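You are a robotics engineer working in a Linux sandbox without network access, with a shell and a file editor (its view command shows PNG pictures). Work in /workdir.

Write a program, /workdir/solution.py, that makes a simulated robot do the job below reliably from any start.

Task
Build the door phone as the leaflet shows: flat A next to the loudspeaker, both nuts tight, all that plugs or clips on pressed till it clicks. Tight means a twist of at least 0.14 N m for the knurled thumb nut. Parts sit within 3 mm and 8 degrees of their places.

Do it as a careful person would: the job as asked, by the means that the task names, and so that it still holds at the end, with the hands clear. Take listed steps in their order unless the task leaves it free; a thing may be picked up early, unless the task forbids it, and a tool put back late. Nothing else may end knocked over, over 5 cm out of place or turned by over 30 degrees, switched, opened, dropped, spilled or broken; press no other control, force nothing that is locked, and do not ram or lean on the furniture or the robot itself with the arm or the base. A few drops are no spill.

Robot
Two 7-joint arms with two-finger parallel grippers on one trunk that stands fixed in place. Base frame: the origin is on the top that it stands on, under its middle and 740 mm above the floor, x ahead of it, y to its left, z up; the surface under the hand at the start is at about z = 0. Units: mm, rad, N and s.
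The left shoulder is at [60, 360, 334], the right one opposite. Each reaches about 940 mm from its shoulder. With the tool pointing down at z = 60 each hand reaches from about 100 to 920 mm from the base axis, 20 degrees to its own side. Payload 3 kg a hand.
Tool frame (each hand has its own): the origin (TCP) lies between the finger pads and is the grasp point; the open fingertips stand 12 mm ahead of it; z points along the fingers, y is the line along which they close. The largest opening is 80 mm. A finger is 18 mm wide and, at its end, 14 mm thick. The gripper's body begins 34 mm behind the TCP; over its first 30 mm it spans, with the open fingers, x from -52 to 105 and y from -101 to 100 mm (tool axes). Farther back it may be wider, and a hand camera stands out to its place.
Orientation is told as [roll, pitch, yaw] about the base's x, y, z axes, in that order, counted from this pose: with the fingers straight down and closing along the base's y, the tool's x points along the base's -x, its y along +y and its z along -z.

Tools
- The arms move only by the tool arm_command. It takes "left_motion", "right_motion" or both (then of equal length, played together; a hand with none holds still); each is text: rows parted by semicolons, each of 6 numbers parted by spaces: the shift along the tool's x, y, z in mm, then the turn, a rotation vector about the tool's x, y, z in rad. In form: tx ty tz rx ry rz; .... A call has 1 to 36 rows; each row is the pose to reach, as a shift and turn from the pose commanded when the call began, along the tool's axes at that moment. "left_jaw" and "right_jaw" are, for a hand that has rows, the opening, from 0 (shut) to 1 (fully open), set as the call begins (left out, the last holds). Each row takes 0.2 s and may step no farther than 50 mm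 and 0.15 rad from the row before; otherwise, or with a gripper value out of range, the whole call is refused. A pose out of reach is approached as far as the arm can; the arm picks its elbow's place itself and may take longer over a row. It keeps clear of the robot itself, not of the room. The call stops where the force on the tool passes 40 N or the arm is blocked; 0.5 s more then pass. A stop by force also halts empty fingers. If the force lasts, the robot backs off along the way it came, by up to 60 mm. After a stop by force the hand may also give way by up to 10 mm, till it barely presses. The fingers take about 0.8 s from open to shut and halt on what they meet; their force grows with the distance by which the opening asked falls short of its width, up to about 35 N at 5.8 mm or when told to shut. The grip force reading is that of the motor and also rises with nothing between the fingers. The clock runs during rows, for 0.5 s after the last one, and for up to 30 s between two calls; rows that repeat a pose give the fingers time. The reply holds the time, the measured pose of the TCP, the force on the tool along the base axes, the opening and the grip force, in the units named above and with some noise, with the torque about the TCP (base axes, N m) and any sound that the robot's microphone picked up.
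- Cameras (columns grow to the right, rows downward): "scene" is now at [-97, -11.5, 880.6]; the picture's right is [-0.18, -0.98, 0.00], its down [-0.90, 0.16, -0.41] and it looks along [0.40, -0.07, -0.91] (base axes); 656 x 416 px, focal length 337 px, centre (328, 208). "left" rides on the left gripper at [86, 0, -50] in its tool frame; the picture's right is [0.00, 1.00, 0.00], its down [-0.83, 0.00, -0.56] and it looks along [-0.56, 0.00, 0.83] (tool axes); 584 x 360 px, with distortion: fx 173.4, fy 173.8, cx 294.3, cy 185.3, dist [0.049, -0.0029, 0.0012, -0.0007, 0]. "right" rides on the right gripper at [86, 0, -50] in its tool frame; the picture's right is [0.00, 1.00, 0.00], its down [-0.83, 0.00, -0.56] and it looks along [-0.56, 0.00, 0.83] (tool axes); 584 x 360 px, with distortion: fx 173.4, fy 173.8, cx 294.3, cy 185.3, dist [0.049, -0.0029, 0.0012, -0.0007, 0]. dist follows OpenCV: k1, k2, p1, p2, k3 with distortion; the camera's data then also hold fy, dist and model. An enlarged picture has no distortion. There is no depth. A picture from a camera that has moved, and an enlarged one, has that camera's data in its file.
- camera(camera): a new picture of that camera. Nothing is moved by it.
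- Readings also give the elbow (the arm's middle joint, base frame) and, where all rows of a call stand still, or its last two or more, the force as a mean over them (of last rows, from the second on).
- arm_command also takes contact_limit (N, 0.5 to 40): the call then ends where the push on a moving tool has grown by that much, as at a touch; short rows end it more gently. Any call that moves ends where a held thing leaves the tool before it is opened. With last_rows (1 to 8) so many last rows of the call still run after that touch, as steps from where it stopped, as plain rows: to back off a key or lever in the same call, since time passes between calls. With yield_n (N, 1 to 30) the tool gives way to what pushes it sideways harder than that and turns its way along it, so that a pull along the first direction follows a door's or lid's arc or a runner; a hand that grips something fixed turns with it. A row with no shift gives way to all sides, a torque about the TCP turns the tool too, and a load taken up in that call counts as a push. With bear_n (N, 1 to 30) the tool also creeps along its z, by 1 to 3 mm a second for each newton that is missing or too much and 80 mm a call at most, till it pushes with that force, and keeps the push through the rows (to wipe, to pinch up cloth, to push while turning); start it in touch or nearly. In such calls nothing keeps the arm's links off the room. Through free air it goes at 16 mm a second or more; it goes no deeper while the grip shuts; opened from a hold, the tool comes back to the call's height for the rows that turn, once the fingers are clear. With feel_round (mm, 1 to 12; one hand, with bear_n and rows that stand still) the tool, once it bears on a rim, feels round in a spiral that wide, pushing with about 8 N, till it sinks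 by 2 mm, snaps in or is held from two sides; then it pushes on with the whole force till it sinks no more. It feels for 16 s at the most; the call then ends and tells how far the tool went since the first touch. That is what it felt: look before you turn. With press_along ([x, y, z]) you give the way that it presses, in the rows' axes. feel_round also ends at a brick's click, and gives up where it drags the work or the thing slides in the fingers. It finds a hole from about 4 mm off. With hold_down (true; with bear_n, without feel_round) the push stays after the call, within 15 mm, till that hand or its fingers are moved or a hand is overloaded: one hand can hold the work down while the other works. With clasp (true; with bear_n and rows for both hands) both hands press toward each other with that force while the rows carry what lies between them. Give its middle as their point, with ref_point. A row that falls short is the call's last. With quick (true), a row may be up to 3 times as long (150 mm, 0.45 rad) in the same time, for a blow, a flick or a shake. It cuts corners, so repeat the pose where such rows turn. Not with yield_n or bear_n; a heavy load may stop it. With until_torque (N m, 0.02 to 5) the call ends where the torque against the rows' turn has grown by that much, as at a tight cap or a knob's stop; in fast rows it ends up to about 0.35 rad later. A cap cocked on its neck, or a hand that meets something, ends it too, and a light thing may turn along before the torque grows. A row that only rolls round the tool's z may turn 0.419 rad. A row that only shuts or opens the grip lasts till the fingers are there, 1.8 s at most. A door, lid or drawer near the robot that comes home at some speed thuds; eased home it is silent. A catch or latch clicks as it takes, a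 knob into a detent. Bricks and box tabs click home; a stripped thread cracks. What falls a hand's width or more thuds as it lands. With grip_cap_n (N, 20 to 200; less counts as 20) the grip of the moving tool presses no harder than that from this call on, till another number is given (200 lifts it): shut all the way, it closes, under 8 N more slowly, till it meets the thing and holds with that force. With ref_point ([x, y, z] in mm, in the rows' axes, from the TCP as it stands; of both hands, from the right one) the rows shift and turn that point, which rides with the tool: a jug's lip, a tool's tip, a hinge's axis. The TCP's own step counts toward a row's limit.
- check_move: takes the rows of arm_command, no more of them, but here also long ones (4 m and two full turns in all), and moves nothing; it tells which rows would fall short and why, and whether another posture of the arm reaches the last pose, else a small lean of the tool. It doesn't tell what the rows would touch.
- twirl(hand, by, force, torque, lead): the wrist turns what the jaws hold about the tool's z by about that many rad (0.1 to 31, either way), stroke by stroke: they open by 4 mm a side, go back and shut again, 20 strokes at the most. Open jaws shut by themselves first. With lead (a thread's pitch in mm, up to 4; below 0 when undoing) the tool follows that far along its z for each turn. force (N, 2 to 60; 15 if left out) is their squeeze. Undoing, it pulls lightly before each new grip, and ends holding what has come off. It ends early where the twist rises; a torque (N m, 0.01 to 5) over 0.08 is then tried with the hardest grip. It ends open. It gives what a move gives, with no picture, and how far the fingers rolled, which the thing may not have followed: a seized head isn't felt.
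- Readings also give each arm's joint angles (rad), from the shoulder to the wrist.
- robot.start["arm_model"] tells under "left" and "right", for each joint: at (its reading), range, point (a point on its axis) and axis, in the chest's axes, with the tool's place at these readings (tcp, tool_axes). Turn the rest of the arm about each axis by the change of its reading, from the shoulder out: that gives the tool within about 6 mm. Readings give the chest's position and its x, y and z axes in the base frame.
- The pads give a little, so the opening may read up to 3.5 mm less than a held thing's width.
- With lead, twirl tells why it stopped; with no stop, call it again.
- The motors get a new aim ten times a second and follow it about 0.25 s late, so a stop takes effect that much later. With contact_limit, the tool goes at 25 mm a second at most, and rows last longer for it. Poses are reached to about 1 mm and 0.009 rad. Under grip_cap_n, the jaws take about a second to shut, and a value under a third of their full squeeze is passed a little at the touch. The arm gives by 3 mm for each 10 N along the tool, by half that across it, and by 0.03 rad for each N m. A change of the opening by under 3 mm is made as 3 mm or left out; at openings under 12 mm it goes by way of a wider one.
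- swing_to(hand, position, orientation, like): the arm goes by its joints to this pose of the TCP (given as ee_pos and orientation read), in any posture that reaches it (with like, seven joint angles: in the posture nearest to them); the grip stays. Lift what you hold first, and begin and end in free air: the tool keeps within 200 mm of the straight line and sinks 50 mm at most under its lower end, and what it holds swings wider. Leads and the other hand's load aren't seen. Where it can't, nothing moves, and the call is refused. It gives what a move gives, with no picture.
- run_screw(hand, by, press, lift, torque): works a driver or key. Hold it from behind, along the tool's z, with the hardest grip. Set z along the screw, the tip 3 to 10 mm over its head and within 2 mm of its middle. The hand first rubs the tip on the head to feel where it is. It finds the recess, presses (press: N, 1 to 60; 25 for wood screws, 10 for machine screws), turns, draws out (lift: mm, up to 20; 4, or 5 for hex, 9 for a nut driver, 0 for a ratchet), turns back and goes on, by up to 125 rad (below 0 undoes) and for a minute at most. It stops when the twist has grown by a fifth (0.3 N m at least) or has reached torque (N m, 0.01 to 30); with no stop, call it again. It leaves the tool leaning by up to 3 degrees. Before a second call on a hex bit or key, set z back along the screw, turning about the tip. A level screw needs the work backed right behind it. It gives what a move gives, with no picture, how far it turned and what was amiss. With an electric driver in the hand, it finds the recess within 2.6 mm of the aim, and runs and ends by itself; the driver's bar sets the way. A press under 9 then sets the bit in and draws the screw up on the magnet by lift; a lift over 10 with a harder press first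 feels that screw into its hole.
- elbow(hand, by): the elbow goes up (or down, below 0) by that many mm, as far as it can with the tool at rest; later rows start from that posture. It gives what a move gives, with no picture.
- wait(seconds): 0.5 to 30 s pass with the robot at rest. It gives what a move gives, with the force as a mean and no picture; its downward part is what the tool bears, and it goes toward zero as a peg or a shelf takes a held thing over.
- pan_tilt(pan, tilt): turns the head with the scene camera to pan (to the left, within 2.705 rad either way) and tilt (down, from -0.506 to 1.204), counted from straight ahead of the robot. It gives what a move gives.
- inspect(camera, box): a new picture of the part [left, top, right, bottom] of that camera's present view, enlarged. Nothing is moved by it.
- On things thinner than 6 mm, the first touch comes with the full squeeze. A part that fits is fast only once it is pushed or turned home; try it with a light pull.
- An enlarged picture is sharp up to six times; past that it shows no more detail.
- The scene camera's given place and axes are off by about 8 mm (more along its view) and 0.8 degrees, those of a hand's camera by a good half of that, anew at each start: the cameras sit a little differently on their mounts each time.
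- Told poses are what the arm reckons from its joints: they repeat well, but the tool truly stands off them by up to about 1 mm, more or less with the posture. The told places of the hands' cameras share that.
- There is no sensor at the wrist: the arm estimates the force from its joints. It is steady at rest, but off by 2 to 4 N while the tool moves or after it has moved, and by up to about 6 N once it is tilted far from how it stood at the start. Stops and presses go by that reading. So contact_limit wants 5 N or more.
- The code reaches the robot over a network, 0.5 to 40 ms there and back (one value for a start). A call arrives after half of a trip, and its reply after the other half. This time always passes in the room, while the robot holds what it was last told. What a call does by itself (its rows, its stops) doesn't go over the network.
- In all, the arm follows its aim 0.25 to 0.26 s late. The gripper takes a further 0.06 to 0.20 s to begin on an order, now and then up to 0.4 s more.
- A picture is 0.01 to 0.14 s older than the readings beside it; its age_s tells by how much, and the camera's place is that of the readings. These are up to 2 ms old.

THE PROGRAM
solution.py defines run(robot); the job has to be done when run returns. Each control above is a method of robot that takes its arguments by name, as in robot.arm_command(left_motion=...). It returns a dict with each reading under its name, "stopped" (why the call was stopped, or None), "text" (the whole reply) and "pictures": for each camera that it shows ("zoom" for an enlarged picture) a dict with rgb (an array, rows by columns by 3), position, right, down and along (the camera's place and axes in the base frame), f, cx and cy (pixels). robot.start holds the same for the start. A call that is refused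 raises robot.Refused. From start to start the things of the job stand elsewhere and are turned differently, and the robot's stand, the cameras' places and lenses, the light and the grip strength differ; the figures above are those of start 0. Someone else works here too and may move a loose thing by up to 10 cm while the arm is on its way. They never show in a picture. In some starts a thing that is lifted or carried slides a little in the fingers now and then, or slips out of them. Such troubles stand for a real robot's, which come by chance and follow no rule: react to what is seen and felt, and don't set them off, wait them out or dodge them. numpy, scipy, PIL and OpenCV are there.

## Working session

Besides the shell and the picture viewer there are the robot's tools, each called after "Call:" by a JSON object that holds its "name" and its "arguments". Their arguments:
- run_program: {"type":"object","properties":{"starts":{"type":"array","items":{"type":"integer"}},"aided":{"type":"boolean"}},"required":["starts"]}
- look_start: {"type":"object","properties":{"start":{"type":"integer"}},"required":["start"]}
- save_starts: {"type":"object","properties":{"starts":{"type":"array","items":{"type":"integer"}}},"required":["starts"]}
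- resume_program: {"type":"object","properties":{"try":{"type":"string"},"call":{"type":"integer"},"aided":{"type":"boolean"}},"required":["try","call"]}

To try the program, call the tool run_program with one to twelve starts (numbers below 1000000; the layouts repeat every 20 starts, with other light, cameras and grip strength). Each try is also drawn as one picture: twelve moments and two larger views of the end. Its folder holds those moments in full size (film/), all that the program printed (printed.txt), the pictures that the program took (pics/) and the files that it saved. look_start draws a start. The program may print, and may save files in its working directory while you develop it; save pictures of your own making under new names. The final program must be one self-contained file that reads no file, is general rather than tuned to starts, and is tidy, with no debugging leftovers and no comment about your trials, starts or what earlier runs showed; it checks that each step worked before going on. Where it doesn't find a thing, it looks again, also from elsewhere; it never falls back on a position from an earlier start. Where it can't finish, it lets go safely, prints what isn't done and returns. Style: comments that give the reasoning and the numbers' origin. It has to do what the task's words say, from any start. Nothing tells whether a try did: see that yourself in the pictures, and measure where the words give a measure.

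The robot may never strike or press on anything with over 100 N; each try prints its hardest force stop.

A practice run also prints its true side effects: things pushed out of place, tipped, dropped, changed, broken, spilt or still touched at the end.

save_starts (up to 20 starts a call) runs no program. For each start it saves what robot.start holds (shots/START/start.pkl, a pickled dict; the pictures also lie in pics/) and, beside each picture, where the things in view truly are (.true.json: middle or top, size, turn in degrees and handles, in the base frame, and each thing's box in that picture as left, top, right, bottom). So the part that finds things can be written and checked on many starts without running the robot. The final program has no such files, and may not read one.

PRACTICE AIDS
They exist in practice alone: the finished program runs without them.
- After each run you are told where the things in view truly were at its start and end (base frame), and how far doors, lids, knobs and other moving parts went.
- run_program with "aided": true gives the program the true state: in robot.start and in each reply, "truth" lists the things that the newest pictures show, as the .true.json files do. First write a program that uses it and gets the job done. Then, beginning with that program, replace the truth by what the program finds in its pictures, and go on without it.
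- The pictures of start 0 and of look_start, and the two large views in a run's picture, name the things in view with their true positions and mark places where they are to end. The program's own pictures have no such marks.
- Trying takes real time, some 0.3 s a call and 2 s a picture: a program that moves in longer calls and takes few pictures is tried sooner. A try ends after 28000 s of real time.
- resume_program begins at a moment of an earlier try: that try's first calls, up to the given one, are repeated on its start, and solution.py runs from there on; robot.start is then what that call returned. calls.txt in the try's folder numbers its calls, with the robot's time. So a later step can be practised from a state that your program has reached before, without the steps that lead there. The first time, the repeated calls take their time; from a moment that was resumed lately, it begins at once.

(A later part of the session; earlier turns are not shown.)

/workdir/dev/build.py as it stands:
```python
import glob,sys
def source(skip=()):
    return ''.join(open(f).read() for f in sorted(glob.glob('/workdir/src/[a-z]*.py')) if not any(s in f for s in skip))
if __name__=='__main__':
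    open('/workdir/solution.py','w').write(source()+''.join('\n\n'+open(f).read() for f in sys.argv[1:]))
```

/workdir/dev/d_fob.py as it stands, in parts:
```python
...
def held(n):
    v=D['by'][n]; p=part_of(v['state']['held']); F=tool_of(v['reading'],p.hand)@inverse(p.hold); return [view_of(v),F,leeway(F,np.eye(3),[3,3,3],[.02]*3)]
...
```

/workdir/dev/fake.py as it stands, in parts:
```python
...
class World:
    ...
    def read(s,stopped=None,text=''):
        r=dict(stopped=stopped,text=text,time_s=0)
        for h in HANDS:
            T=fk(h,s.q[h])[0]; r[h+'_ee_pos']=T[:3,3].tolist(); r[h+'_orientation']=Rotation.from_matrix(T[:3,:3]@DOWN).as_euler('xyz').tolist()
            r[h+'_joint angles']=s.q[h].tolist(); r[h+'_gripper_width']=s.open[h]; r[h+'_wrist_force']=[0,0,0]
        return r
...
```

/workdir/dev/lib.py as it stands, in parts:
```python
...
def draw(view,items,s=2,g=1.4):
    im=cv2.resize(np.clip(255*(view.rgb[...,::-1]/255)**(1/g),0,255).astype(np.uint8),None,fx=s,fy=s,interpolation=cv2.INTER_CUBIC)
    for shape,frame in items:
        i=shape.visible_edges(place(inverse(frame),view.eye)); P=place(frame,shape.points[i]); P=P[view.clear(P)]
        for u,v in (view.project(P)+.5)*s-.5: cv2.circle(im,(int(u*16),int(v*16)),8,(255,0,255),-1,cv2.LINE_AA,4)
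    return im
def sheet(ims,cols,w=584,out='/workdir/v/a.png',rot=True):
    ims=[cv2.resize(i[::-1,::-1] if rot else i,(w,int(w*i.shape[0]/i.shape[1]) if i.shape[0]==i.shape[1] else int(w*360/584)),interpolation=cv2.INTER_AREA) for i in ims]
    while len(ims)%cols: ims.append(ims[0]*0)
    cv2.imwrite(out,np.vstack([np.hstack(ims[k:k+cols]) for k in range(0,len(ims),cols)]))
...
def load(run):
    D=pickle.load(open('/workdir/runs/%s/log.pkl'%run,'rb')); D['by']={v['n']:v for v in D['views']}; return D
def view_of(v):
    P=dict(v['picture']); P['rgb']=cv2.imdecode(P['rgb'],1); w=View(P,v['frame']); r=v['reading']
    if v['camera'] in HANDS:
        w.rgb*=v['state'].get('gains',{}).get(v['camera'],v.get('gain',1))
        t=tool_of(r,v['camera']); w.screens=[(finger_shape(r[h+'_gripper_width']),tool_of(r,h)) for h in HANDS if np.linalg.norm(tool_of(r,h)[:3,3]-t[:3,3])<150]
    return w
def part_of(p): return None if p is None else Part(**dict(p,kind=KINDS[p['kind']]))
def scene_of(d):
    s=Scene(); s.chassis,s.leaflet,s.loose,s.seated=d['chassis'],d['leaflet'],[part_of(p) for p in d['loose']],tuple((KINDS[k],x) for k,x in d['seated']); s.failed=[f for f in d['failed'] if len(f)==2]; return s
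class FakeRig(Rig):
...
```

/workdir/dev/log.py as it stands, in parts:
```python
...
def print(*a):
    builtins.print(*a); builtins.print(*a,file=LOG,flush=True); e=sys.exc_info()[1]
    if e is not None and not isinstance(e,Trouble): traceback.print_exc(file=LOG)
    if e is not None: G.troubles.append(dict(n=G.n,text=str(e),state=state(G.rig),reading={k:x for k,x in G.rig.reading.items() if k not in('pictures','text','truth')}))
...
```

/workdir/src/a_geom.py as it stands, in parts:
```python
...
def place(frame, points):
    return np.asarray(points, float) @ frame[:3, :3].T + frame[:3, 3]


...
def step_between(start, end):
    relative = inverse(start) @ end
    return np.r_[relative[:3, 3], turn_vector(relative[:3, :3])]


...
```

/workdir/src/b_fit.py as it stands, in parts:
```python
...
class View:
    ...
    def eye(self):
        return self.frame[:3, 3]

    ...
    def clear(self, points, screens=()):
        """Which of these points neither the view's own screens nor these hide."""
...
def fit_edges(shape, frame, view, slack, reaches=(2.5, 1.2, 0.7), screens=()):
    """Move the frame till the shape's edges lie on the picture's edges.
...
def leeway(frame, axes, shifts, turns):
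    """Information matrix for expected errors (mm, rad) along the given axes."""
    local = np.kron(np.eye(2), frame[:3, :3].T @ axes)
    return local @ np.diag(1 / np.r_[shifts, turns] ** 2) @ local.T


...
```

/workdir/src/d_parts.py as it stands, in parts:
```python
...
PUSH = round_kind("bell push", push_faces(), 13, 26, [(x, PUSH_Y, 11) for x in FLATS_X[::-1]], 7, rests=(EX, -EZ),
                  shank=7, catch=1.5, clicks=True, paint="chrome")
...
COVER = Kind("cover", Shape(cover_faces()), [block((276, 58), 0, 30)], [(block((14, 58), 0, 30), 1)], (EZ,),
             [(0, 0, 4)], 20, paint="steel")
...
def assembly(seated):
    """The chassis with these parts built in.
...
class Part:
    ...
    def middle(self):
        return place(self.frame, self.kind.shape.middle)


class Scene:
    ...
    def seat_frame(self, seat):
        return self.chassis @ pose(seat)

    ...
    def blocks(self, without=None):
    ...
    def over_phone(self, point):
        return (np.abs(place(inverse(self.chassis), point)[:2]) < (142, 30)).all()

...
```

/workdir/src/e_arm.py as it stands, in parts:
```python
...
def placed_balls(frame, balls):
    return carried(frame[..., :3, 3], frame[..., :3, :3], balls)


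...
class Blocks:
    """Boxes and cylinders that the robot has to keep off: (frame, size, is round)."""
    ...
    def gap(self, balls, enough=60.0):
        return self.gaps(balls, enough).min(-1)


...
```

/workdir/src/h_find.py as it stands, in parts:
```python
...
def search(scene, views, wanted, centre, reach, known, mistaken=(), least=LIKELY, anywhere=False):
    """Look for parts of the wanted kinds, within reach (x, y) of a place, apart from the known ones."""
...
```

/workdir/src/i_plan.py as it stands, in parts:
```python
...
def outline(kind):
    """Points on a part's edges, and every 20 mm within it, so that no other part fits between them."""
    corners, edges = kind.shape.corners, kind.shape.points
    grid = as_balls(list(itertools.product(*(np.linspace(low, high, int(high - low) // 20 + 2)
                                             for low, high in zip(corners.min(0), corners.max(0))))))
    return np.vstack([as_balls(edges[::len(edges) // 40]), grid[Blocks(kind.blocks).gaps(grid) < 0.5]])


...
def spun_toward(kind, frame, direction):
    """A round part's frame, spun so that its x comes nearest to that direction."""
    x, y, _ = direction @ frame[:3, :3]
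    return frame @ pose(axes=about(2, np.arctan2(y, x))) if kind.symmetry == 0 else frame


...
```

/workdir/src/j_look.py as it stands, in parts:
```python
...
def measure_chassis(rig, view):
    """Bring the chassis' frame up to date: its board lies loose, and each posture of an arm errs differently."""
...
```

View /workdir/v/a.png

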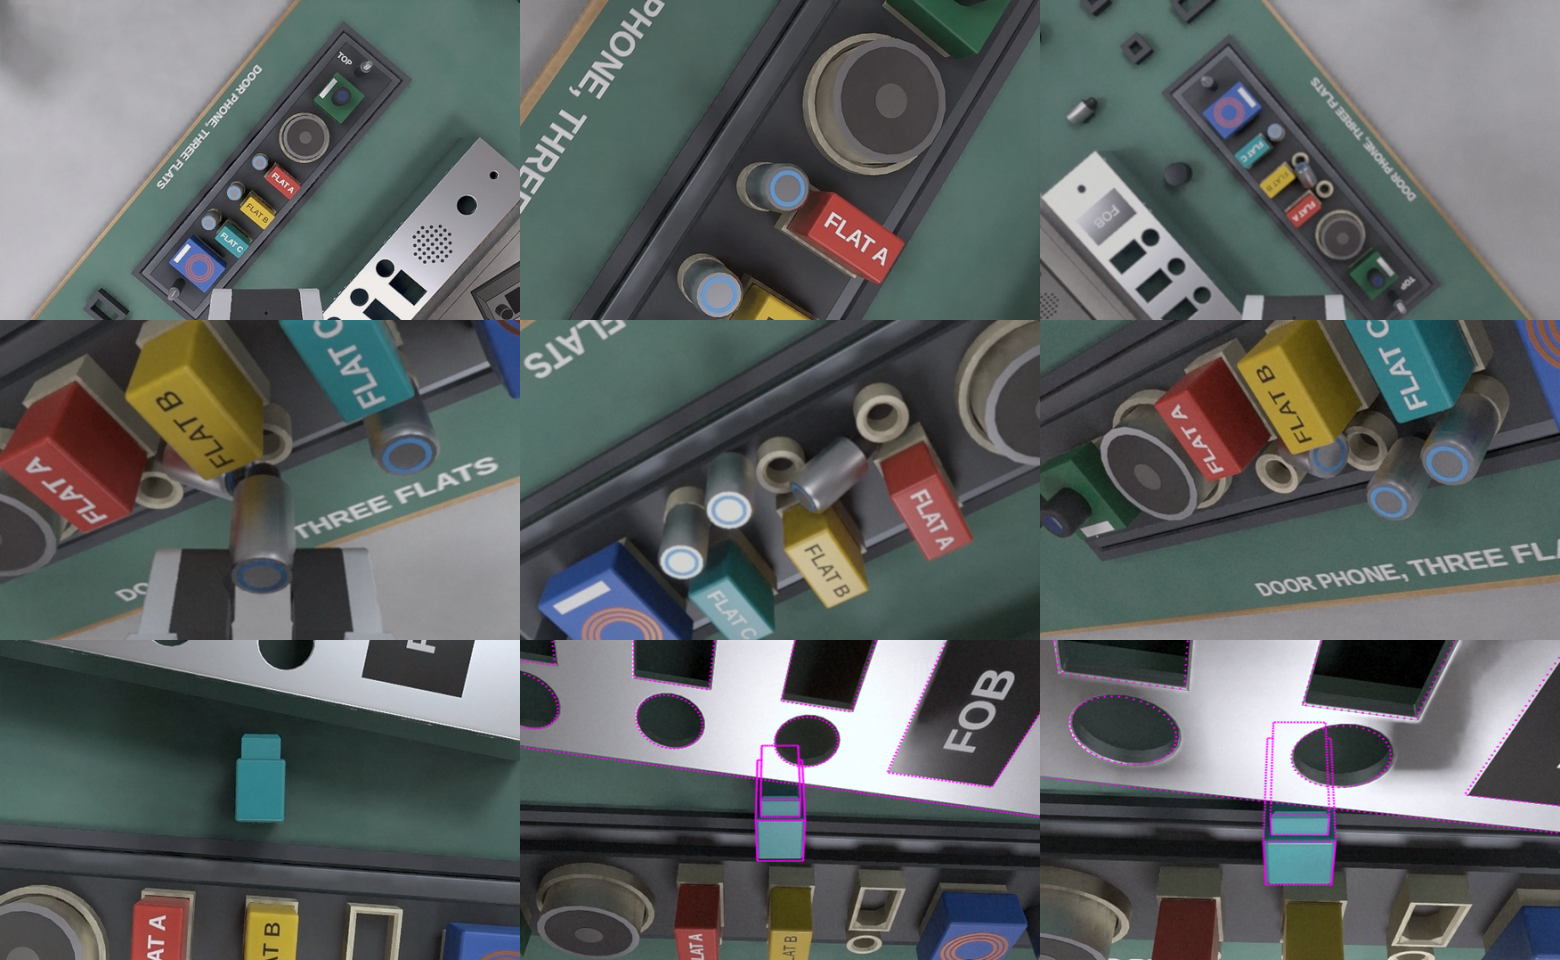

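```bash
cd /workdir/dev && cat > t38.py <<'EOF'
from lib import *
import os
n=0
for d in sorted(glob.glob('/workdir/runs/0[2-4]*_start*')):
    r=os.path.basename(d)
    if r<'028' or r.startswith('044') or not os.path.exists(d+'/printed.txt'): continue
    txt=open(d+'/printed.txt').read()
    n+=('door phone is built' in txt or 'Not built' in txt)
    k=txt.count('slipped out')
    if not k: continue
    print(r,k,[l.split(':')[0] for l in txt.split('\n') if 'slipped out' in l][:3])
    if os.path.exists(d+'/log.txt'):
        Ls=open(d+'/log.txt').read().split('\n')
        for i,l in enumerate(Ls):
            if 'slipped out' in l: print('    ',*[x[:130] for x in Ls[i-3:i]],sep='\n    ')
print(n)
EOF
python3 t38.py; head -5 ../runs/039_start100/calls.txt
```

```text
029_start1 1 ['thumb nut']
034_start7 1 ['thumb nut']
    
     534  746 look r True True 0.75 [ 405.2 -159.3   16.6] moved 1.6 err[ 0.2  0.7 -0.4] tilt 0/0
     536  750 look r False True 0.73 [ 405.4 -159.2   16.8] moved 0.3 err[ 0.4  0.8 -0.2] tilt 0/0
     539  756 gripped r w18.6/20 open +12.0 lean 0/0 [-0.    0.   15.75]
038_start56 1 ['fob reader']
    
     152  224 look l True True 0.77 [371.5  90.   18.6] moved 1.2 err[ 0.5  0.  -0.4] tilt 0/0 yaw -90/-90
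     154  225 look l False True 0.79 [371.6  90.3  18.6] moved 0.3 err[ 0.6  0.3 -0.4] tilt 0/0 yaw -90/-90
     158  232 gripped l w39.6/40 open +9.0 lean 5/0 [-0.    0.   21.25]
038_start58 1 ['thumb nut']
    
     442  642 hold 0.96 change [-0.66  0.15 -0.69  0.   -0.   -0.  ] err[-0.6 -0.1 -0.6] tilt 0/0
     442  642 == seat_part thumb nut (969s)
     444  645 > swing r [450.8 -64.6 154.8] F [ 0.1 -2.9  2.5] heard: thud / stopped (right hand): the held thing left the tool; the c
039_start101 1 ['rain hood']
040_start100 1 ['camera module']
    
      67  108 hold 0.83 change [-0.14 -0.46 -0.21  0.    0.    0.  ] err[-0.  -0.3  0.3] tilt 0/0 yaw 136/136
      67  108 == seat_part camera module (216s)
      69  111 > swing r [163.3  83.5 133. ] F [ 1.3  2.  -1. ] heard: thud / stopped (right hand): the held thing left the tool; the c
043_start114 2 ['cover', 'cover']
    
     459  620 hold 0.84 change [ 0.27 -0.03 -0.31 -0.   -0.    0.  ] err[-0.9 -0.1 -0.4] tilt 0/0 yaw -89/-90
     460  620 chassis [340.16  30.27   8.97] change [ 0.6  -0.05 -0.15] 0.71/1318
     461  623 > arm_c r [344.7  32.2  93.1] F [0.2 0.7 0.4] stopped in row 3 (right hand): the held thing left the tool; the commanded
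    
     483  649 hold 0.45 change [-6.76  1.01  5.38  0.01  0.16 -0.02] err[-2.   3.7  4.2] tilt 9/4 yaw -90/-94
     484  649 chassis [339.76  31.4    9.2 ] change [-1.13 -0.39  0.23] 0.59/1265
     485  653 > arm_c l [340.5  23.8  97.5] F [0.8 0.3 0.8] stopped in row 3 (left hand): the held thing left the tool; the commanded 
68
1 2.3 s swing_to
2 4.0 s swing_to
3 4.0 s inspect
4 6.3 s inspect
5 8.9 s swing_to
```

```bash
cd /workdir && cat src/i_plan.py
```

```text
# ---------------------------------------------------------------------------
# Planning: how to take a part so that it can go where it belongs
# ---------------------------------------------------------------------------

SPINS = np.array([pose(axes=axes) for axes in about(2, np.arange(24) * np.pi / 12)])
STEEPEST = np.radians(50)  # lean of the hand; beyond it the gripper's body comes down on the table
LEAST_GAP = 1.2  # mm; the arm and the pictures are good to about 1 mm together
LET_GO = 4.0  # mm by which the jaws open to let go; smaller changes aren't made exactly
NO_WAY = np.inf, None


@functools.lru_cache(maxsize=None)
def holds(kind):
    """The ways to hold a part, as arrays: the tool in the part's frame, the width, and how poor the hold is.

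    A round part's holds may be spun about its axis; they are listed once.
    """
    tools, widths, costs = [], [], []
    sides, depths = np.array(list(itertools.product((0, -3, 3, -6, 6, -8, 8, -10, 10, -11.5, 11.5),
                                                    (6, 7, 8, 8.5, 9.5, 11, 12.5, 14.5, 17, 24)))).T
    for number, ((frame, size, is_round), axis) in enumerate(kind.grips):
        half, by_wall = np.divide(size, 2), is_round and axis == 1
        # A round wall needs 2.5 mm of pad on either side of the line that it touches.
        half[0] = 2.5 if by_wall else half[0]
        face = np.array(list(itertools.product(*([0] if k == axis else np.arange(0.25 - extent, extent, 0.5)
                                                 for k, extent in enumerate(half)))))
        if is_round and not by_wall:
            face = face[np.hypot(face[:, 0], face[:, 1]) < half[0]]
        for closing in np.eye(3)[axis] * ([[1]] if by_wall and not kind.symmetry else [[1], [-1]]):
            for angle in np.arange(1 if is_round and not by_wall else 24) * np.pi / 12:
                axes = frame_along(turn(closing * angle) @ np.eye(3)[axis - 1], closing)
                x, _, z = (face @ axes).T
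                tips = z.min() + depths
                touched = (np.abs(x - sides[:, None]) < 9) & (z < tips[:, None]) & (z > tips[:, None] - 18)
                area = touched.sum(1) / 4
                if by_wall:
                    lines = touched.reshape(len(tips), 10, -1).sum(2) / 2
                    area = np.where(lines.min(1) >= 3, 7 * lines.mean(1), 0)
                for k in np.flatnonzero(area >= 40):
                    tools.append(frame @ pose(axes @ [sides[k], 0, tips[k] - FINGERTIP], axes))
                    widths.append(size[axis])
                    costs.append(3 * shortfall(area[k], 100 if by_wall else 160) + 0.04 * abs(sides[k]) + 0.15 * number)
    tools, widths, costs = np.array(tools), np.array(widths, float), np.array(costs)
    # The fingers may touch nothing of the part but the faces that they take, nor on their way there.
    own, deeper = Blocks(kind.blocks), tools @ pose(EZ)
    free = ((own.gap(placed_balls(deeper, finger_balls(widths + 1)), 2) > 0.4)
            & (own.gap(placed_balls(deeper, GRIPPER_BODY), 2) > 1))
    for back in (0, 15, 30):
        free &= own.gap(placed_balls(tools @ pose(-back * EZ), finger_balls(widths + 12)), 2) > 1
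    return tools[free], widths[free], costs[free]


@functools.lru_cache(maxsize=None)
def outline(kind):
    """Points on a part's edges, and every 20 mm within it, so that no other part fits between them."""
    corners, edges = kind.shape.corners, kind.shape.points
    grid = as_balls(list(itertools.product(*(np.linspace(low, high, int(high - low) // 20 + 2)
                                             for low, high in zip(corners.min(0), corners.max(0))))))
    return np.vstack([as_balls(edges[::len(edges) // 40]), grid[Blocks(kind.blocks).gaps(grid) < 0.5]])


def lean(tools):
    return np.arccos(np.clip(-tools[..., 2, 2], -1, 1))


def spins(kind):
    return SPINS if kind.symmetry == 0 else SPINS[:1]


def spun_toward(kind, frame, direction):
    """A round part's frame, spun so that its x comes nearest to that direction."""
    x, y, _ = direction @ frame[:3, :3]
    return frame @ pose(axes=about(2, np.arctan2(y, x))) if kind.symmetry == 0 else frame


def cheapest(costs, finish, patience=400, floor=0.1):
    """The best (total, result) of finish(k) -> (more cost, result), tried in the order of the costs.

    floor is about the least that finish adds.
    """
    best = NO_WAY
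    for k in np.argsort(costs)[:patience]:
        if costs[k] >= best[0] - floor:
            break
        more, result = finish(k)
        best = min(best, (costs[k] + more, result), key=lambda option: option[0])
    return best


def remembered(method):
    """Keeps a planner's answers, for poses that agree to a few millimetres and degrees."""
    @functools.wraps(method)
    def lookup(self, *arguments):
        key = (method, *(tuple(np.round(a[:3] * [9, 9, 9, 0.07] + 0.13).ravel()) if isinstance(a, np.ndarray) else a
                         for a in arguments))
        if key not in self.answers:
            self.answers[key] = method(self, *arguments)
        return self.answers[key]
    return lookup


@dataclass
class Pick:
    """A way to take a part. tool and hold are the hand's pose in the part's frame, before and after the jaws shut.

    spin is the turn of a round part's frame about its axis that they go with.
    """

    hand: str
    spin: np.ndarray
    tool: np.ndarray
    hold: np.ndarray
    width: float
    opening: float


class Planner:
    """Weighs the ways to get one part to one seat. A cost of 1 is a noticeable drawback."""

    def __init__(self, rig, part, seat):
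        self.rig, self.scene, self.part, self.kind, self.seat = rig, rig.scene, part, part.kind, seat
        self.room = Blocks(self.scene.blocks(without=part))
        self.answers = {}

    @remembered
    def reach(self, hand, tool):
        """The cost of swinging to above a pose and coming down to it."""
        way_down = np.linspace(raised(tool, SWING_HEIGHT), tool, 6)[:-1]
        if self.room.gap(placed_balls(way_down, GRIPPER_BODY), 5).min() < 3:
            return np.inf
        return line_cost(hand, way_down[0], tool, self.room, parked_balls(OTHER[hand]))[0]

    def crowding(self, tools, openings, least=LEAST_GAP):
        """The cost of how near the gripper comes to things, for many poses at once."""
        gaps = self.room.gap(placed_balls(tools, GRIPPER_BODY), 10) - 2
        for opening in openings:
            near = gaps >= least
            if near.any():
                fingers = finger_balls(np.broadcast_to(opening, len(tools))[near])
                gaps[near] = np.minimum(gaps[near], self.room.gap(placed_balls(tools[near], fingers), 5))
        return np.where(gaps >= least, 1.5 * shortfall(gaps, 4.5), np.inf)

    def placing(self, hand, hold, width, frames, costs=0.0):
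        """(cost, the tool's pose) for the best of these frames to put the part in."""
        tools = frames @ hold
        costs = costs + self.setbacks(hand, tools) + np.where(lean(tools) < STEEPEST, 3 * lean(tools) ** 2, np.inf)
        upright = np.isfinite(costs)
        if upright.any():
            # The margin is there for the error of a grip; a hold that has been measured needs less.
            least = LEAST_GAP / 3 if hold is self.part.hold else LEAST_GAP
            costs[upright] += self.crowding(tools[upright], (width, width + LET_GO), least)
        return cheapest(costs, lambda k: (self.reach(hand, tools[k]), tools[k]), 60)

    def seating(self, hand, hold, width, frame=None):
        # A nut is turned about the tool's own axis.
        if self.kind is NUT and (lean(hold) > 0.06 or np.hypot(*hold[:2, 3]) > 1.5):
            return NO_WAY
        frames = self.scene.seat_frame(self.seat) @ spins(self.kind) if frame is None else frame[None]
        return self.placing(hand, hold, width, frames)

    def clutter(self):
        """All that stands on the table and the board."""
        return Blocks([b for b in self.scene.blocks(without=self.part)[1:] if b[1][:2] != BOARD_SIZE])

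    def places(self, up):
        """Frames in which the part is on the board with that direction up, and costs for little room and odd turns."""
        frames, costs = [], []
        for yaw in np.arange(8) * np.pi / 4:
            flat = grounded(self.kind, turn(EZ * yaw) @ shortest_turn(up, EZ))
            # Best is the turn that it has in the phone; a part that lies is best taken with its top away from the robot.
            askew = angle_between(flat[:3, 1 if up[2] else 2], EY)
            for x, y in itertools.product(np.arange(-300, 301, 30), (-62, 30, 70, 100, 130)):
                frames.append(self.scene.chassis @ shifted(flat, [x, y, 0]))
                costs.append(0.6 * askew + abs(x) / 400)
        frames = np.array(frames)
        outlines = placed_balls(frames, outline(self.kind))
        gaps = self.clutter.gap(outlines)
        free = self.scene.level(outlines[..., :3]).all(1) & (gaps > 6)
        # Where it lies now it has just proved awkward.
        stays = np.linalg.norm(frames[:, :2, 3] - self.part.frame[:2, 3], axis=1) < 40
        return frames[free], (costs + 3 * shortfall(gaps, 45) + stays)[free]

    def free_places(self):
        """The places in which the part would lie still; its usual way of lying is preferred."""
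        found = [(self.places(up), 3 * (number > 0)) for number, up in rests_of(self.kind)]
        return (np.concatenate([frames for (frames, _), _ in found]),
                np.concatenate([costs + odd for (_, costs), odd in found]))

    def setting_down(self, hand, hold, width):
        frames, costs = self.free_places
        frames = frames @ inverse(spun_toward(self.kind, np.eye(4), -hold[:3, 2]))
        best = np.argsort(costs + 3 * lean(frames @ hold) ** 2 + 99 * (lean(frames @ hold) > STEEPEST))[:150]
        return self.placing(hand, hold, width, frames[best], costs[best])

    def standing_up(self, hand, hold, width):
        """The last resort: the part is put on the board as it hangs in an upright hand, though it may then fall over."""
        frames, costs = self.places(-hold[:3, 2])
        frames[:, 2, 3] += np.maximum(BOARD_TOP + FINGERTIP + 3 - (frames @ hold)[:, 2, 3], 0)
        return self.placing(hand, hold, width, frames, costs)

    @remembered
    def awkwardness(self, frame):
        """The cost of taking the part if it lay there; 10 if it can't be taken."""
        costs, options = self.picks(frame)
        tools = [frame @ spin @ tool for _, spin, tool, _ in options]
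        return min(10, *(cheapest(costs, lambda k: (self.reach(hand, tools[k]), None), 300)[0] for hand in HANDS))

    def shoves(self, way):
        """Poses with the shut fingers just behind the part or just over it, to move it that way: costs and tools."""
        part, costs, tools = self.part, [], []
        own = Blocks(placed_blocks(part.frame, self.kind.blocks))
        low, high = np.percentile(place(part.frame, self.kind.shape.corners)[:, 2], [0, 100])
        ray = part.middle - np.outer(np.arange(150), way)
        rim = ray[np.flatnonzero(own.gaps(as_balls(ray)) < 1).max(initial=0)]
        tilts = [0 * EZ] + [turn(EZ * k * np.pi / 2) @ way * angle for k in range(4) for angle in (0.25, 0.5, 0.8)]
        # The lower it is pushed, the less it tips.
        heights = [height for height in (3, 8, 13) if height < high - low - 8] + [high - low - 5]
        for tilt, k in itertools.product(tilts, range(4)):
            axes = turn(tilt) @ turn(EZ * k * np.pi / 2) @ frame_along(-EZ, way)
            for back, height in itertools.product(np.arange(10, 25, 2), heights):
                tools.append(pose(np.r_[(rim - back * way)[:2], low + height] - FINGERTIP * axes[:, 2], axes))
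                costs.append(height / 12 + np.linalg.norm(tilt))
        # Dragged by its top, it needs no room behind it, but follows the fingers for only about half of the way.
        for k, ahead, aside in itertools.product(range(4), (6, 14, 20), (0, -7, 7)):
            spot = rim + ahead * way + aside * np.cross(EZ, way)
            tools.append(pose([*spot[:2], high + FINGERTIP + 3], about(2, k * np.pi / 2) @ frame_along(-EZ, way)))
            costs.append(2.5 + (ahead + abs(aside)) / 12)
        costs, tools = np.array(costs), np.array(tools)
        gaps = own.gap(placed_balls(tools, finger_balls(0)), 6)
        good = (gaps > 1.5) & (gaps < 4.5) & (own.gap(placed_balls(tools, GRIPPER_BODY), 6) > 5)
        return costs[good], tools[good]

    def shoving(self):
        """(cost, (hand, tool, shift)) for sliding the part to a roomier place with the shut fingers."""
        part, all_costs, moves = self.part, [], []
        points = placed_balls(part.frame, outline(self.kind))
        for way in about(2, np.arange(16) * np.pi / 8) @ EX:
            costs, tools = self.shoves(way)
            for shift in np.outer((25, 50, 80), way):
                # Lifted by 3 mm, the part is clear of what it lies on. Nearer a column, it would be out of all reach.
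                path = points + as_balls(np.outer([0.3, 0.6, 1], shift) + 3 * EZ)[:, None]
                to_trunk = ball_gap(np.array([points, *path]), TRUNK)
                if not len(tools) or self.room.gap(path).min() < 0.5 or to_trunk.min() < min(to_trunk[0] - 2, 60):
                    break
                costs = costs + sum(self.crowding(tools + pose(share * shift) - np.eye(4), (0,)) for share in (0, 0.5, 1)) / 3
                costs, tools = costs[np.isfinite(costs)], tools[np.isfinite(costs)]
                ending = (3 * shortfall(self.clutter.gap(path[-1]), 45) + 3 * shortfall(to_trunk[-1], 100)
                          + np.linalg.norm(part.middle + shift - self.scene.chassis[:3, 3]) / 100)
                for hand in HANDS:
                    all_costs += list(costs + ending + self.setbacks(hand, tools))
                    moves += [(hand, tool, shift) for tool in tools]

        def finish(k):
            hand, tool, shift = moves[k]
            cost = max(self.reach(hand, tool), self.reach(hand, shifted(tool, shift)))
            return cost + (self.awkwardness(shifted(part.frame, shift)) if cost < np.inf else 0), moves[k]

        return cheapest(np.array(all_costs), finish, len(moves), 1.0)

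    @functools.lru_cache(maxsize=2)
    def seatable(self, hand):
        """Straight holds that this hand can seat the part with: tools, widths and costs."""
        tools, widths, costs = holds(self.kind)
        straight = np.flatnonzero((lean(tools) < 0.1) & (np.abs(tools[:, :2, 3]).max(1) < 7))
        costs = np.array([costs[k] + self.seating(hand, tools[k], widths[k])[0] for k in straight])
        good, turns = straight[np.isfinite(costs)], spins(self.kind)[::3]
        return ((turns[:, None] @ tools[good]).reshape(-1, 4, 4), np.tile(widths[good], len(turns)),
                np.tile(costs[np.isfinite(costs)], len(turns)))

    @remembered
    def meeting(self, giver, offset):
        """(cost, the giver's pose) for a hand-over; offset is the taker's pose in the giver's frame."""
        # Both hands come from above and from their own sides, as far as the angle between them lets them.
        apart = unit(EZ - offset[:3, 2])
        below = unit(EZ + offset[:3, 2] + 0.01 * unit(np.cross(apart, EX + 0.3 * EY)))
        own, across = frame_along(below, apart), frame_along(-EZ, -HANDS[giver] * EY)
        options = [(0.8 * np.abs(turns).sum() + z / 200, pose(place(self.scene.chassis, [x, 30, z]),
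                    turn(EZ * turns[0]) @ turn(EY * turns[1]) @ turn(EX * turns[2]) @ across @ own.T))
                   for turns in itertools.product((0, -0.5, 0.5), (0, -0.5, 0.5, -1.2, 1.2), (0, -0.3, 0.3))
                   for x in (-90, 0, 90) for z in (150, 240)]
        costs, tools = map(np.array, zip(*options))
        return cheapest(costs + self.setbacks(giver, tools),
                        lambda k: (self.pair_cost(giver, tools[k], tools[k] @ offset), tools[k]), 90, 1.0)

    def pair_cost(self, giver, giving, taking):
        tools = np.array([giving, backed_off(giving, HOVER), taking, backed_off(taking, HOVER)])
        if self.room.gap(placed_balls(tools, GRIPPER_BODY)).min() < 30:
            return np.inf
        first, joints = line_cost(giver, *tools[:2], self.room, parked_balls(OTHER[giver]))
        if first == np.inf:
            return first
        # The grippers are checked against each other more finely; here only the arm behind the giver counts.
        arm = obstacle(giver, joints)[:-len(GRIPPER_BODY) - 2]
        return first + line_cost(OTHER[giver], tools[3], tools[2], self.room, arm)[0]

    def takers(self, giver, hold, width):
        """The other hand's holds that leave the giver room: costs, picks, and the taker's poses in the giver's frame."""
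        taker, least = OTHER[giver], 1.0 if hold is self.part.hold else 2.0
        tools, widths, costs = self.seatable(taker)
        offsets, gaps = inverse(hold) @ tools, np.full(len(tools), np.inf)
        fingers = Blocks(finger_blocks(width) + finger_blocks(width + 2 * LET_GO))
        # Fingers against fingers, the taker's body against the giver's fingers, and all of it against the giver's body.
        for gap in (lambda k: fingers.gap(placed_balls(offsets[k], finger_balls(widths[k])), 6),
                    lambda k: fingers.gap(placed_balls(offsets[k], finger_balls(widths[k] + 10)), 6),
                    lambda k: fingers.gap(placed_balls(offsets[k], GRIPPER_BODY)) - 8,
                    lambda k: ball_gap(placed_balls(offsets[k], finger_balls(widths[k] + 10)[:, ::8]), GRIPPER_BODY) - 8,
                    lambda k: ball_gap(placed_balls(offsets[k], GRIPPER_BODY), GRIPPER_BODY) - 8):
            left = np.flatnonzero(gaps >= least)
            if len(left):
                gaps[left] = np.minimum(gaps[left], gap(left))
        picks = [Pick(taker, np.eye(4), tool, tool, width, width + 10) for tool, width in zip(tools, widths)]
        return costs + np.where(gaps >= least, 2 * shortfall(gaps, 5), np.inf), picks, offsets

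    def handing(self, giver, hold, width):
        """(cost, the giver's pose) for passing the part to the other hand."""
        costs, _, offsets = self.takers(giver, hold, width)
        return cheapest(costs, lambda k: self.meeting(giver, offsets[k]), 10, 2.2)

    def taking(self, giver, hold, width, giving):
        """(cost, the other hand's pick) with the giver at that pose."""
        costs, picks, offsets = self.takers(giver, hold, width)
        return cheapest(costs, lambda k: (self.pair_cost(giver, giving, giving @ offsets[k]), picks[k]), 40)

    def picks(self, frame):
        """Every way to take the part if it lies so, the arms aside: costs and (hold's number, spin, tool, opening)."""
        kind = self.kind
        tools, widths, costs = holds(kind)
        # Spun so that a round part that lies has holds that close level.
        up = EZ if abs(frame[2, 2]) < 0.99 else self.scene.chassis[:3, 0]
        turns = inverse(frame) @ spun_toward(kind, frame, up) @ spins(kind)
        spin, index = np.nonzero(lean(frame @ turns[:, None] @ tools) < STEEPEST)
        frames, widths = frame @ turns[spin], widths[index]
        costs = costs[index] + 2 * lean(frames @ tools[index]) ** 2
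        all_costs, options = [], []
        # The jaws square a part that they meet up to 10 degrees askew, which may gain room beside the leaflet.
        askew = [(side * roll, 9, drawback) for roll, drawback in ((0.09, 1), (0.17, 4)) for side in (-1, 1)]
        for roll, spare, drawback in [(0, 12, 0), (0, 7, 0.3), (0, 4.5, 0.9)] + askew:
            rolled, openings = tools[index] @ pose(axes=turn(EX * roll)), np.minimum(widths + spare, FULL_OPENING)
            for batch in np.array_split(np.arange(len(index)), len(index) // 400 + 1):
                if len(batch):
                    crowding = self.crowding(frames[batch] @ rolled[batch], (openings[batch], widths[batch]))
                    for k, cost in zip(batch[np.isfinite(crowding)], crowding[np.isfinite(crowding)]):
                        all_costs.append(costs[k] + cost + drawback)
                        options.append((index[k], turns[spin[k]], rolled[k], openings[k]))
        return np.array(all_costs), options

    def setbacks(self, hand, tools):
        """The cost of being like poses that failed: within about 25 mm and 25 degrees, the more so with the same hand."""
        return sum((1 + (hand == other)) * np.exp(-(((tools - failed)[:, :3] / [0.6, 0.6, 0.6, 25]) ** 2).sum((1, 2)))
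                   for other, failed in self.scene.failed)

    @remembered
    def onward(self, way, hand, index):
        """The cost of going on in that way with one of the listed holds."""
        tools, widths, _ = holds(self.kind)
        return way(hand, tools[index], widths[index])[0]

    def pick(self, only_to_move=False):
        """The best pick: one that can be seated at once, else one to hand over, else one to put it elsewhere."""
        self.room = Blocks(self.scene.blocks(without=self.part))
        costs, options = self.picks(self.part.frame)
        if not options:
            return None
        listed, widths, _ = holds(self.kind)
        tools = self.part.frame @ np.array([spin @ tool for _, spin, tool, _ in options])
        # A hand that is there already saves a swing, the more so if it needn't turn.
        near = {hand: np.linalg.norm(self.rig.tool(hand)[:3, 3] - self.part.middle) < 220 for hand in HANDS}
        turns = {hand: np.linalg.norm(tools[:, :3, :3] - self.rig.tool(hand)[:3, :3], axis=(1, 2)) for hand in HANDS}
        costs = np.concatenate([costs + (0.15 * turns[hand] if near[hand] else 0.6) + self.setbacks(hand, tools)
                                for hand in HANDS])
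        best = NO_WAY
        ways = (self.seating, 0, 0.2), (self.handing, 1, 3.5), (self.setting_down, 8, 0.6), (self.standing_up, 30, 0.6)
        for way, extra, floor in ways[2:3] if only_to_move else ways:
            def finish(k):
                hand, (index, spin, tool, opening) = list(HANDS)[k // len(options)], options[k % len(options)]
                # Holds from above are seated, holds from the side or from below handed over.
                if way == (self.seating if lean(listed[index]) > STEEPEST else self.handing):
                    return NO_WAY
                cost = self.reach(hand, tools[k % len(options)])
                cost += self.onward(way, hand, index) if cost < np.inf else 0
                return cost, Pick(hand, spin, tool, listed[index], widths[index], opening)
            if best[0] > extra + floor:
                best = min(best, cheapest(costs + extra, finish, len(costs), floor), key=lambda option: option[0])
        return best[1]
```

```bash
cd /workdir/dev
cat > t39.py <<'EOF'
from lib import *
import os
for d in sorted(glob.glob('/workdir/runs/04[0-9]_start*'))+sorted(glob.glob('/workdir/runs/03[78]_start*')):
    r=os.path.basename(d)
    if not os.path.exists(d+'/log.pkl'): continue
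    D=load(r)
    for v in D['views']:
        if abs(v['half']-110.9)<.1 and v['state']['held']:
            w=view_of(v); sc=scene_of(v['state']); held=part_of(v['state']['held']); w.screens.append((COVER.shape,held.frame))
            rig=FakeRig(v['state'],v['reading']); measure_chassis(rig,w); sc=rig.scene; o=[]
            for kind,seat in sc.seated:
                rest=[(k.shape,sc.seat_frame(s)) for k,s in sc.seated if s!=seat and abs(s[0]-seat[0])<45]+[(assembly(()),sc.chassis)]
                home=spun_toward(kind,sc.seat_frame(seat),w.eye-place(sc.chassis,seat))
                fit=fit_edges(kind.shape,home,w,leeway(home,np.eye(3),[1.5]*3,[.05]*3),screens=rest); st=step_between(home,fit.frame)
                top=np.linalg.norm(place(home,kind.shape.corners)-place(fit.frame,kind.shape.corners),axis=1).max()
                o.append('%2d/%3d/%.1f'%(fit.found*100,fit.length,top))
            print(r[:3],r[9:],v['n'],*o,flush=True)
EOF
OPENBLAS_NUM_THREADS=1 python3 t39.py
```

```text
040 102 430 72/ 99/1.0 84/218/0.3 63/103/0.3 74/ 93/0.9 79/ 93/0.9 79/ 60/0.7 53/ 50/0.3 51/ 58/0.7 54/ 59/1.0
040 106 491 75/ 95/1.2 90/219/0.3 80/ 61/0.5 84/100/0.5 91/100/1.0 85/ 59/0.8 53/ 54/0.4 55/ 57/0.8 64/ 69/0.4
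040 108 469 90/ 91/0.6 91/219/0.4 74/ 97/0.3 88/ 98/0.3 93/ 98/1.0 85/ 60/0.7 65/ 59/0.4 62/ 70/0.4 64/ 68/0.9
040 109 448 81/108/0.5 94/202/0.8 74/138/0.9 83/ 98/0.5 93/ 98/1.0 91/113/0.7 73/ 72/0.3 71/ 70/0.2 78/ 70/0.2
040 110 440 77/112/0.7 93/201/0.5 69/110/0.8 88/ 97/0.7 88/ 98/0.8 86/112/0.5 70/ 72/0.7 65/ 69/0.5 71/ 69/0.2
043 111 471 77/ 98/0.7 94/200/0.8 74/103/0.7 85/ 99/0.6 91/100/0.5 82/ 90/0.4 78/ 70/0.3 66/ 70/0.3 77/ 68/0.2
043 112 443 77/ 71/0.5 91/202/0.7 74/ 90/0.5 84/100/0.9 86/101/0.7 86/117/0.3 74/ 70/0.4 67/ 70/0.3 71/ 68/0.2
043 113 456 84/ 59/0.7 94/183/0.5 78/101/0.5 86/ 98/0.5 89/ 98/0.6 87/113/0.5 77/ 70/0.6 67/ 70/0.3 74/ 69/0.4
043 114 460 80/ 84/0.4 94/205/1.3 75/ 85/0.6 85/ 98/0.6 86/ 99/0.6 85/114/0.4 76/ 71/0.5 74/ 69/0.2 75/ 71/0.1
043 114 484 82/280/0.8 88/240/1.2 44/ 22/0.4 74/ 94/0.8 79/ 57/0.7  0/  0/0.0 81/ 18/0.9 56/ 85/0.5 60/ 78/0.6
043 115 486 88/ 69/0.3 94/190/1.4 80/ 92/0.5 88/ 98/0.8 93/100/0.9 88/115/0.3 72/ 72/0.5 66/ 70/0.9 71/ 71/0.3
043 116 575 83/ 80/0.7 85/199/0.5 72/ 73/1.0 83/101/1.1 87/102/1.2 82/118/0.3 67/ 71/0.4 63/ 69/0.5 73/ 69/0.2
043 117 452 68/132/0.6 87/195/1.1 72/106/0.9 80/ 99/0.6 89/100/0.9 86/114/0.4 74/ 70/0.5 60/ 70/0.6 64/ 67/0.3
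043 118 413 85/ 56/0.6 93/182/0.6 72/112/0.7 88/ 99/0.7 92/100/0.8 86/115/0.5 77/ 70/0.4 61/ 70/0.3 69/ 68/0.3
044 120 449 70/ 59/1.2 90/222/0.5 83/ 32/0.6 83/102/0.2 93/101/0.8 78/ 43/0.7 59/ 54/0.8 56/ 57/0.7 59/ 70/0.5
044 123 550 79/121/0.9 90/221/0.3 79/ 63/0.3 86/101/0.4 93/100/0.9 86/ 59/0.5 61/ 54/0.6 59/ 62/0.7 59/ 70/0.7
044 124 409 74/ 95/0.6 89/220/0.4 77/ 87/0.5 83/100/0.6 91/ 99/1.0 86/ 63/0.6 60/ 56/0.4 55/ 68/0.5 59/ 68/0.8
044 124 467 77/100/0.8 89/217/0.4 85/ 71/0.6 83/ 91/1.0 91/ 91/1.0 80/ 47/0.4 59/ 51/0.5 53/ 67/0.3 67/ 60/0.8
044 125 499 78/102/0.4 93/204/0.9 71/113/1.0 87/ 97/0.8 92/ 97/0.9 89/112/0.5 64/ 72/0.6 66/ 70/0.3 75/ 71/0.3
044 126 611 77/119/0.4 90/203/1.3 74/134/0.6 88/ 98/0.4 91/ 98/1.0 91/112/0.8 71/ 72/0.5 66/ 71/0.4 76/ 71/0.3
037 44 440 69/115/0.5 90/203/0.7 72/126/0.4 85/ 97/0.6 90/ 97/0.7 91/112/0.4 67/ 72/0.4 64/ 70/0.4 73/ 70/0.4
037 46 513 75/112/0.5 90/218/0.7 72/138/0.3 83/ 98/0.5 89/ 98/1.1 84/ 75/0.6 58/ 55/0.5 59/ 68/0.5 69/ 70/0.5
037 49 438 85/108/0.6 92/200/0.7 71/118/0.8 90/ 98/0.6 94/ 99/0.6 90/113/0.3 77/ 71/0.6 72/ 70/0.3 77/ 70/0.2
037 50 421 71/118/0.6 85/220/1.1 73/114/0.4 82/ 99/0.6 90/ 99/1.4 83/ 67/0.6 54/ 58/0.5 56/ 70/0.5 66/ 70/0.6
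037 51 447 78/107/0.6 86/199/0.6 69/114/0.8 81/ 97/1.0 87/ 98/0.9 83/112/0.5 60/ 71/0.6 59/ 68/0.5 66/ 67/0.4
037 52 454 85/ 88/0.4 95/201/1.2 72/121/0.6 85/ 98/0.9 88/100/0.6 87/114/0.4 71/ 69/0.6 69/ 70/0.2 76/ 69/0.2
037 53 459 82/101/0.8 93/201/0.7 70/106/0.8 85/ 98/0.9 92/ 99/0.8 87/114/0.4 66/ 70/0.8 66/ 70/0.4 68/ 69/0.3
038 45 431 69/117/0.5 82/220/0.5 69/135/0.7 79/ 97/0.6 87/ 98/1.2 81/ 70/0.7 54/ 55/0.7 50/ 71/0.7 62/ 70/0.8
038 48 473 85/ 88/0.5 90/219/0.5 84/ 63/0.1 85/100/0.3 95/ 99/1.0 90/ 53/0.6 66/ 58/0.3 60/ 58/0.7 61/ 68/0.7
038 54 461 86/100/0.5 93/198/0.8 86/116/0.5 86/ 99/0.8 94/101/0.9 90/115/0.6 80/ 70/0.7 70/ 68/0.1 74/ 68/0.3
038 55 446 81/106/0.3 91/218/0.5 83/ 84/0.5 84/100/0.5 94/ 99/0.9 88/ 59/0.5 61/ 59/0.4 63/ 68/0.5 67/ 68/0.3
038 56 544 77/122/0.7 89/224/1.1 71/135/0.5 78/ 99/0.4 89/ 99/1.1 88/ 80/0.7 58/ 54/0.6 65/ 70/0.5 64/ 72/0.7
038 57 469 84/ 89/0.9 91/200/0.6 75/133/0.8 85/ 98/0.9 90/ 98/0.9 89/113/0.4 72/ 72/0.6 63/ 70/0.2 75/ 69/0.1
038 58 415 71/134/0.7 93/199/0.7 66/126/1.1 78/ 99/0.5 91/ 98/1.0 92/112/0.4 72/ 71/0.4 66/ 68/0.3 75/ 68/0.3
038 59 444 77/119/0.3 94/204/1.3 71/109/0.8 87/ 97/0.7 93/ 97/0.9 88/111/0.7 74/ 71/0.5 69/ 69/0.2 76/ 70/0.2
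```

```bash
cd /workdir/dev && cat > t40.py <<'EOF'
from lib import *
import lib as L
ims=[]
_s=L.sightings_of; H=[]
def so(*a):
    r=_s(*a); H.extend(r); return r
L.sightings_of=so
for run,ns in (('044_start121',(375,479,482,603)),('044_start119',(415,515))):
    D=load(run)
    for n in ns:
        v=min(D['views'],key=lambda v:abs(v['n']-n-.1)); w=view_of(v); sc=scene_of(v['state']); H.clear(); t=time.time()
        T=[(np.array(x['centre']),x['tilt']) for x in v['truth'] if 'push' in x['name']]
        known=[p for p in sc.loose if not sc.over_phone(p.middle)]
        F=L.search(sc,[w],[PUSH,PUSH],v['point'],(40,40),known,least=.2,anywhere=True)
        print(run,v['n'],v['half'],'%.0fs'%(time.time()-t),'true',[(c,t) for c,t in T if sc.over_phone(c)])
        for p in sorted(H,key=lambda p:-p.score)[:5]: print('   %.2f'%p.score,p.middle.round(1),'tilt %d'%np.degrees(np.arccos(p.frame[2,2])),'*'*any(p is q for q in F),'gap %.1f'%Blocks(sc.blocks()[:-len(sc.loose)*0 or None]).gap(placed_balls(p.frame,outline(PUSH))))
        im=draw(w,[(p.kind.shape,p.frame) for p in F],1,1.2); ims.append(im)
sheet(ims,3,520,rot=False)
EOF
OPENBLAS_NUM_THREADS=1 python3 t40.py
```

```text
044_start121 375 140 1s true [(array([330.,  71.,  29.]), 56), (array([325.,  25.,  33.]), 0)]
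   0.54 [328.5  65.3  31.8] tilt 65 * gap -3.3
   0.49 [330.6  71.5  31.9] tilt 73  gap -1.5
   0.48 [328.6  65.6  30.7] tilt 89  gap -1.8
   0.47 [325.2  86.9  37.6] tilt 174 * gap -2.6
   0.39 [325.3  55.9  37.5] tilt 179  gap -2.4
044_start121 479 44.115594213493104 1s true [(array([319.,  45.,  32.]), 0), (array([332.,  72.,  29.]), 57), (array([326.,  25.,  33.]), 0)]
   0.45 [329.9  72.5  31.8] tilt 44 * gap -4.0
   0.37 [345.4 104.7  34.1] tilt 51 * gap 1.5
   0.34 [318.4  48.   32. ] tilt 90  gap -0.2
   0.34 [315.7  91.4  40.2] tilt 25  gap 0.9
   0.32 [324.6  47.   34.3] tilt 38  gap -2.0
044_start121 482 140 1s true [(array([319.,  45.,  32.]), 0), (array([332.,  72.,  29.]), 57), (array([326.,  25.,  33.]), 0)]
   0.46 [325.5  87.8  37.7] tilt 174 * gap -2.1
   0.41 [325.8  57.2  37.5] tilt 178 * gap -2.0
   0.38 [329.3  66.6  30. ] tilt 92  gap -1.8
   0.38 [325.4  88.1  37.3] tilt 5  gap -2.1
   0.37 [316.4  49.2  37.6] tilt 19  gap 0.9
044_start121 603 44.115594213493104 1s true [(array([319.,  45.,  32.]), 0), (array([332.,  72.,  29.]), 57), (array([326.,  25.,  33.]), 0)]
   0.39 [309.5  58.3  15.5] tilt 90 * gap -4.8
   0.30 [305.   62.6  19.2] tilt 42  gap -1.8
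   0.28 [307.7  69.1  15.5] tilt 89  gap -2.3
   0.25 [307.6  69.1  15.4] tilt 90  gap -2.6
   0.25 [322.6  65.4  34.9] tilt 115 * gap -5.6
044_start119 415 140 1s true [(array([325.,  56.,  33.]), 0), (array([325.,  88.,  34.]), 0), (array([325.,  24.,  33.]), 0)]
   0.47 [325.2  88.8  37. ] tilt 2 * gap -3.2
   0.47 [325.   88.8  37.3] tilt 2  gap -2.8
   0.46 [325.   88.7  37.4] tilt 2  gap -2.7
   0.30 [306.8  46.9  15.5] tilt 90 * gap -2.4
   0.30 [306.9  48.3  15.5] tilt 90  gap -2.4
044_start119 515 44.115594213493104 1s true [(array([325.,  56.,  33.]), 0), (array([325.,  88.,  34.]), 0), (array([325.,  24.,  33.]), 0)]
   0.48 [323.2  87.2  36.2] tilt 10 * gap -5.3
   0.47 [322.8  87.   37.1] tilt 6  gap -5.3
   0.41 [326.7  89.6  38.5] tilt 14  gap -4.6
   0.32 [323.4  87.6  35.9] tilt 141  gap -5.0
   0.28 [344.9  73.3  34.8] tilt 65 * gap 1.4
```

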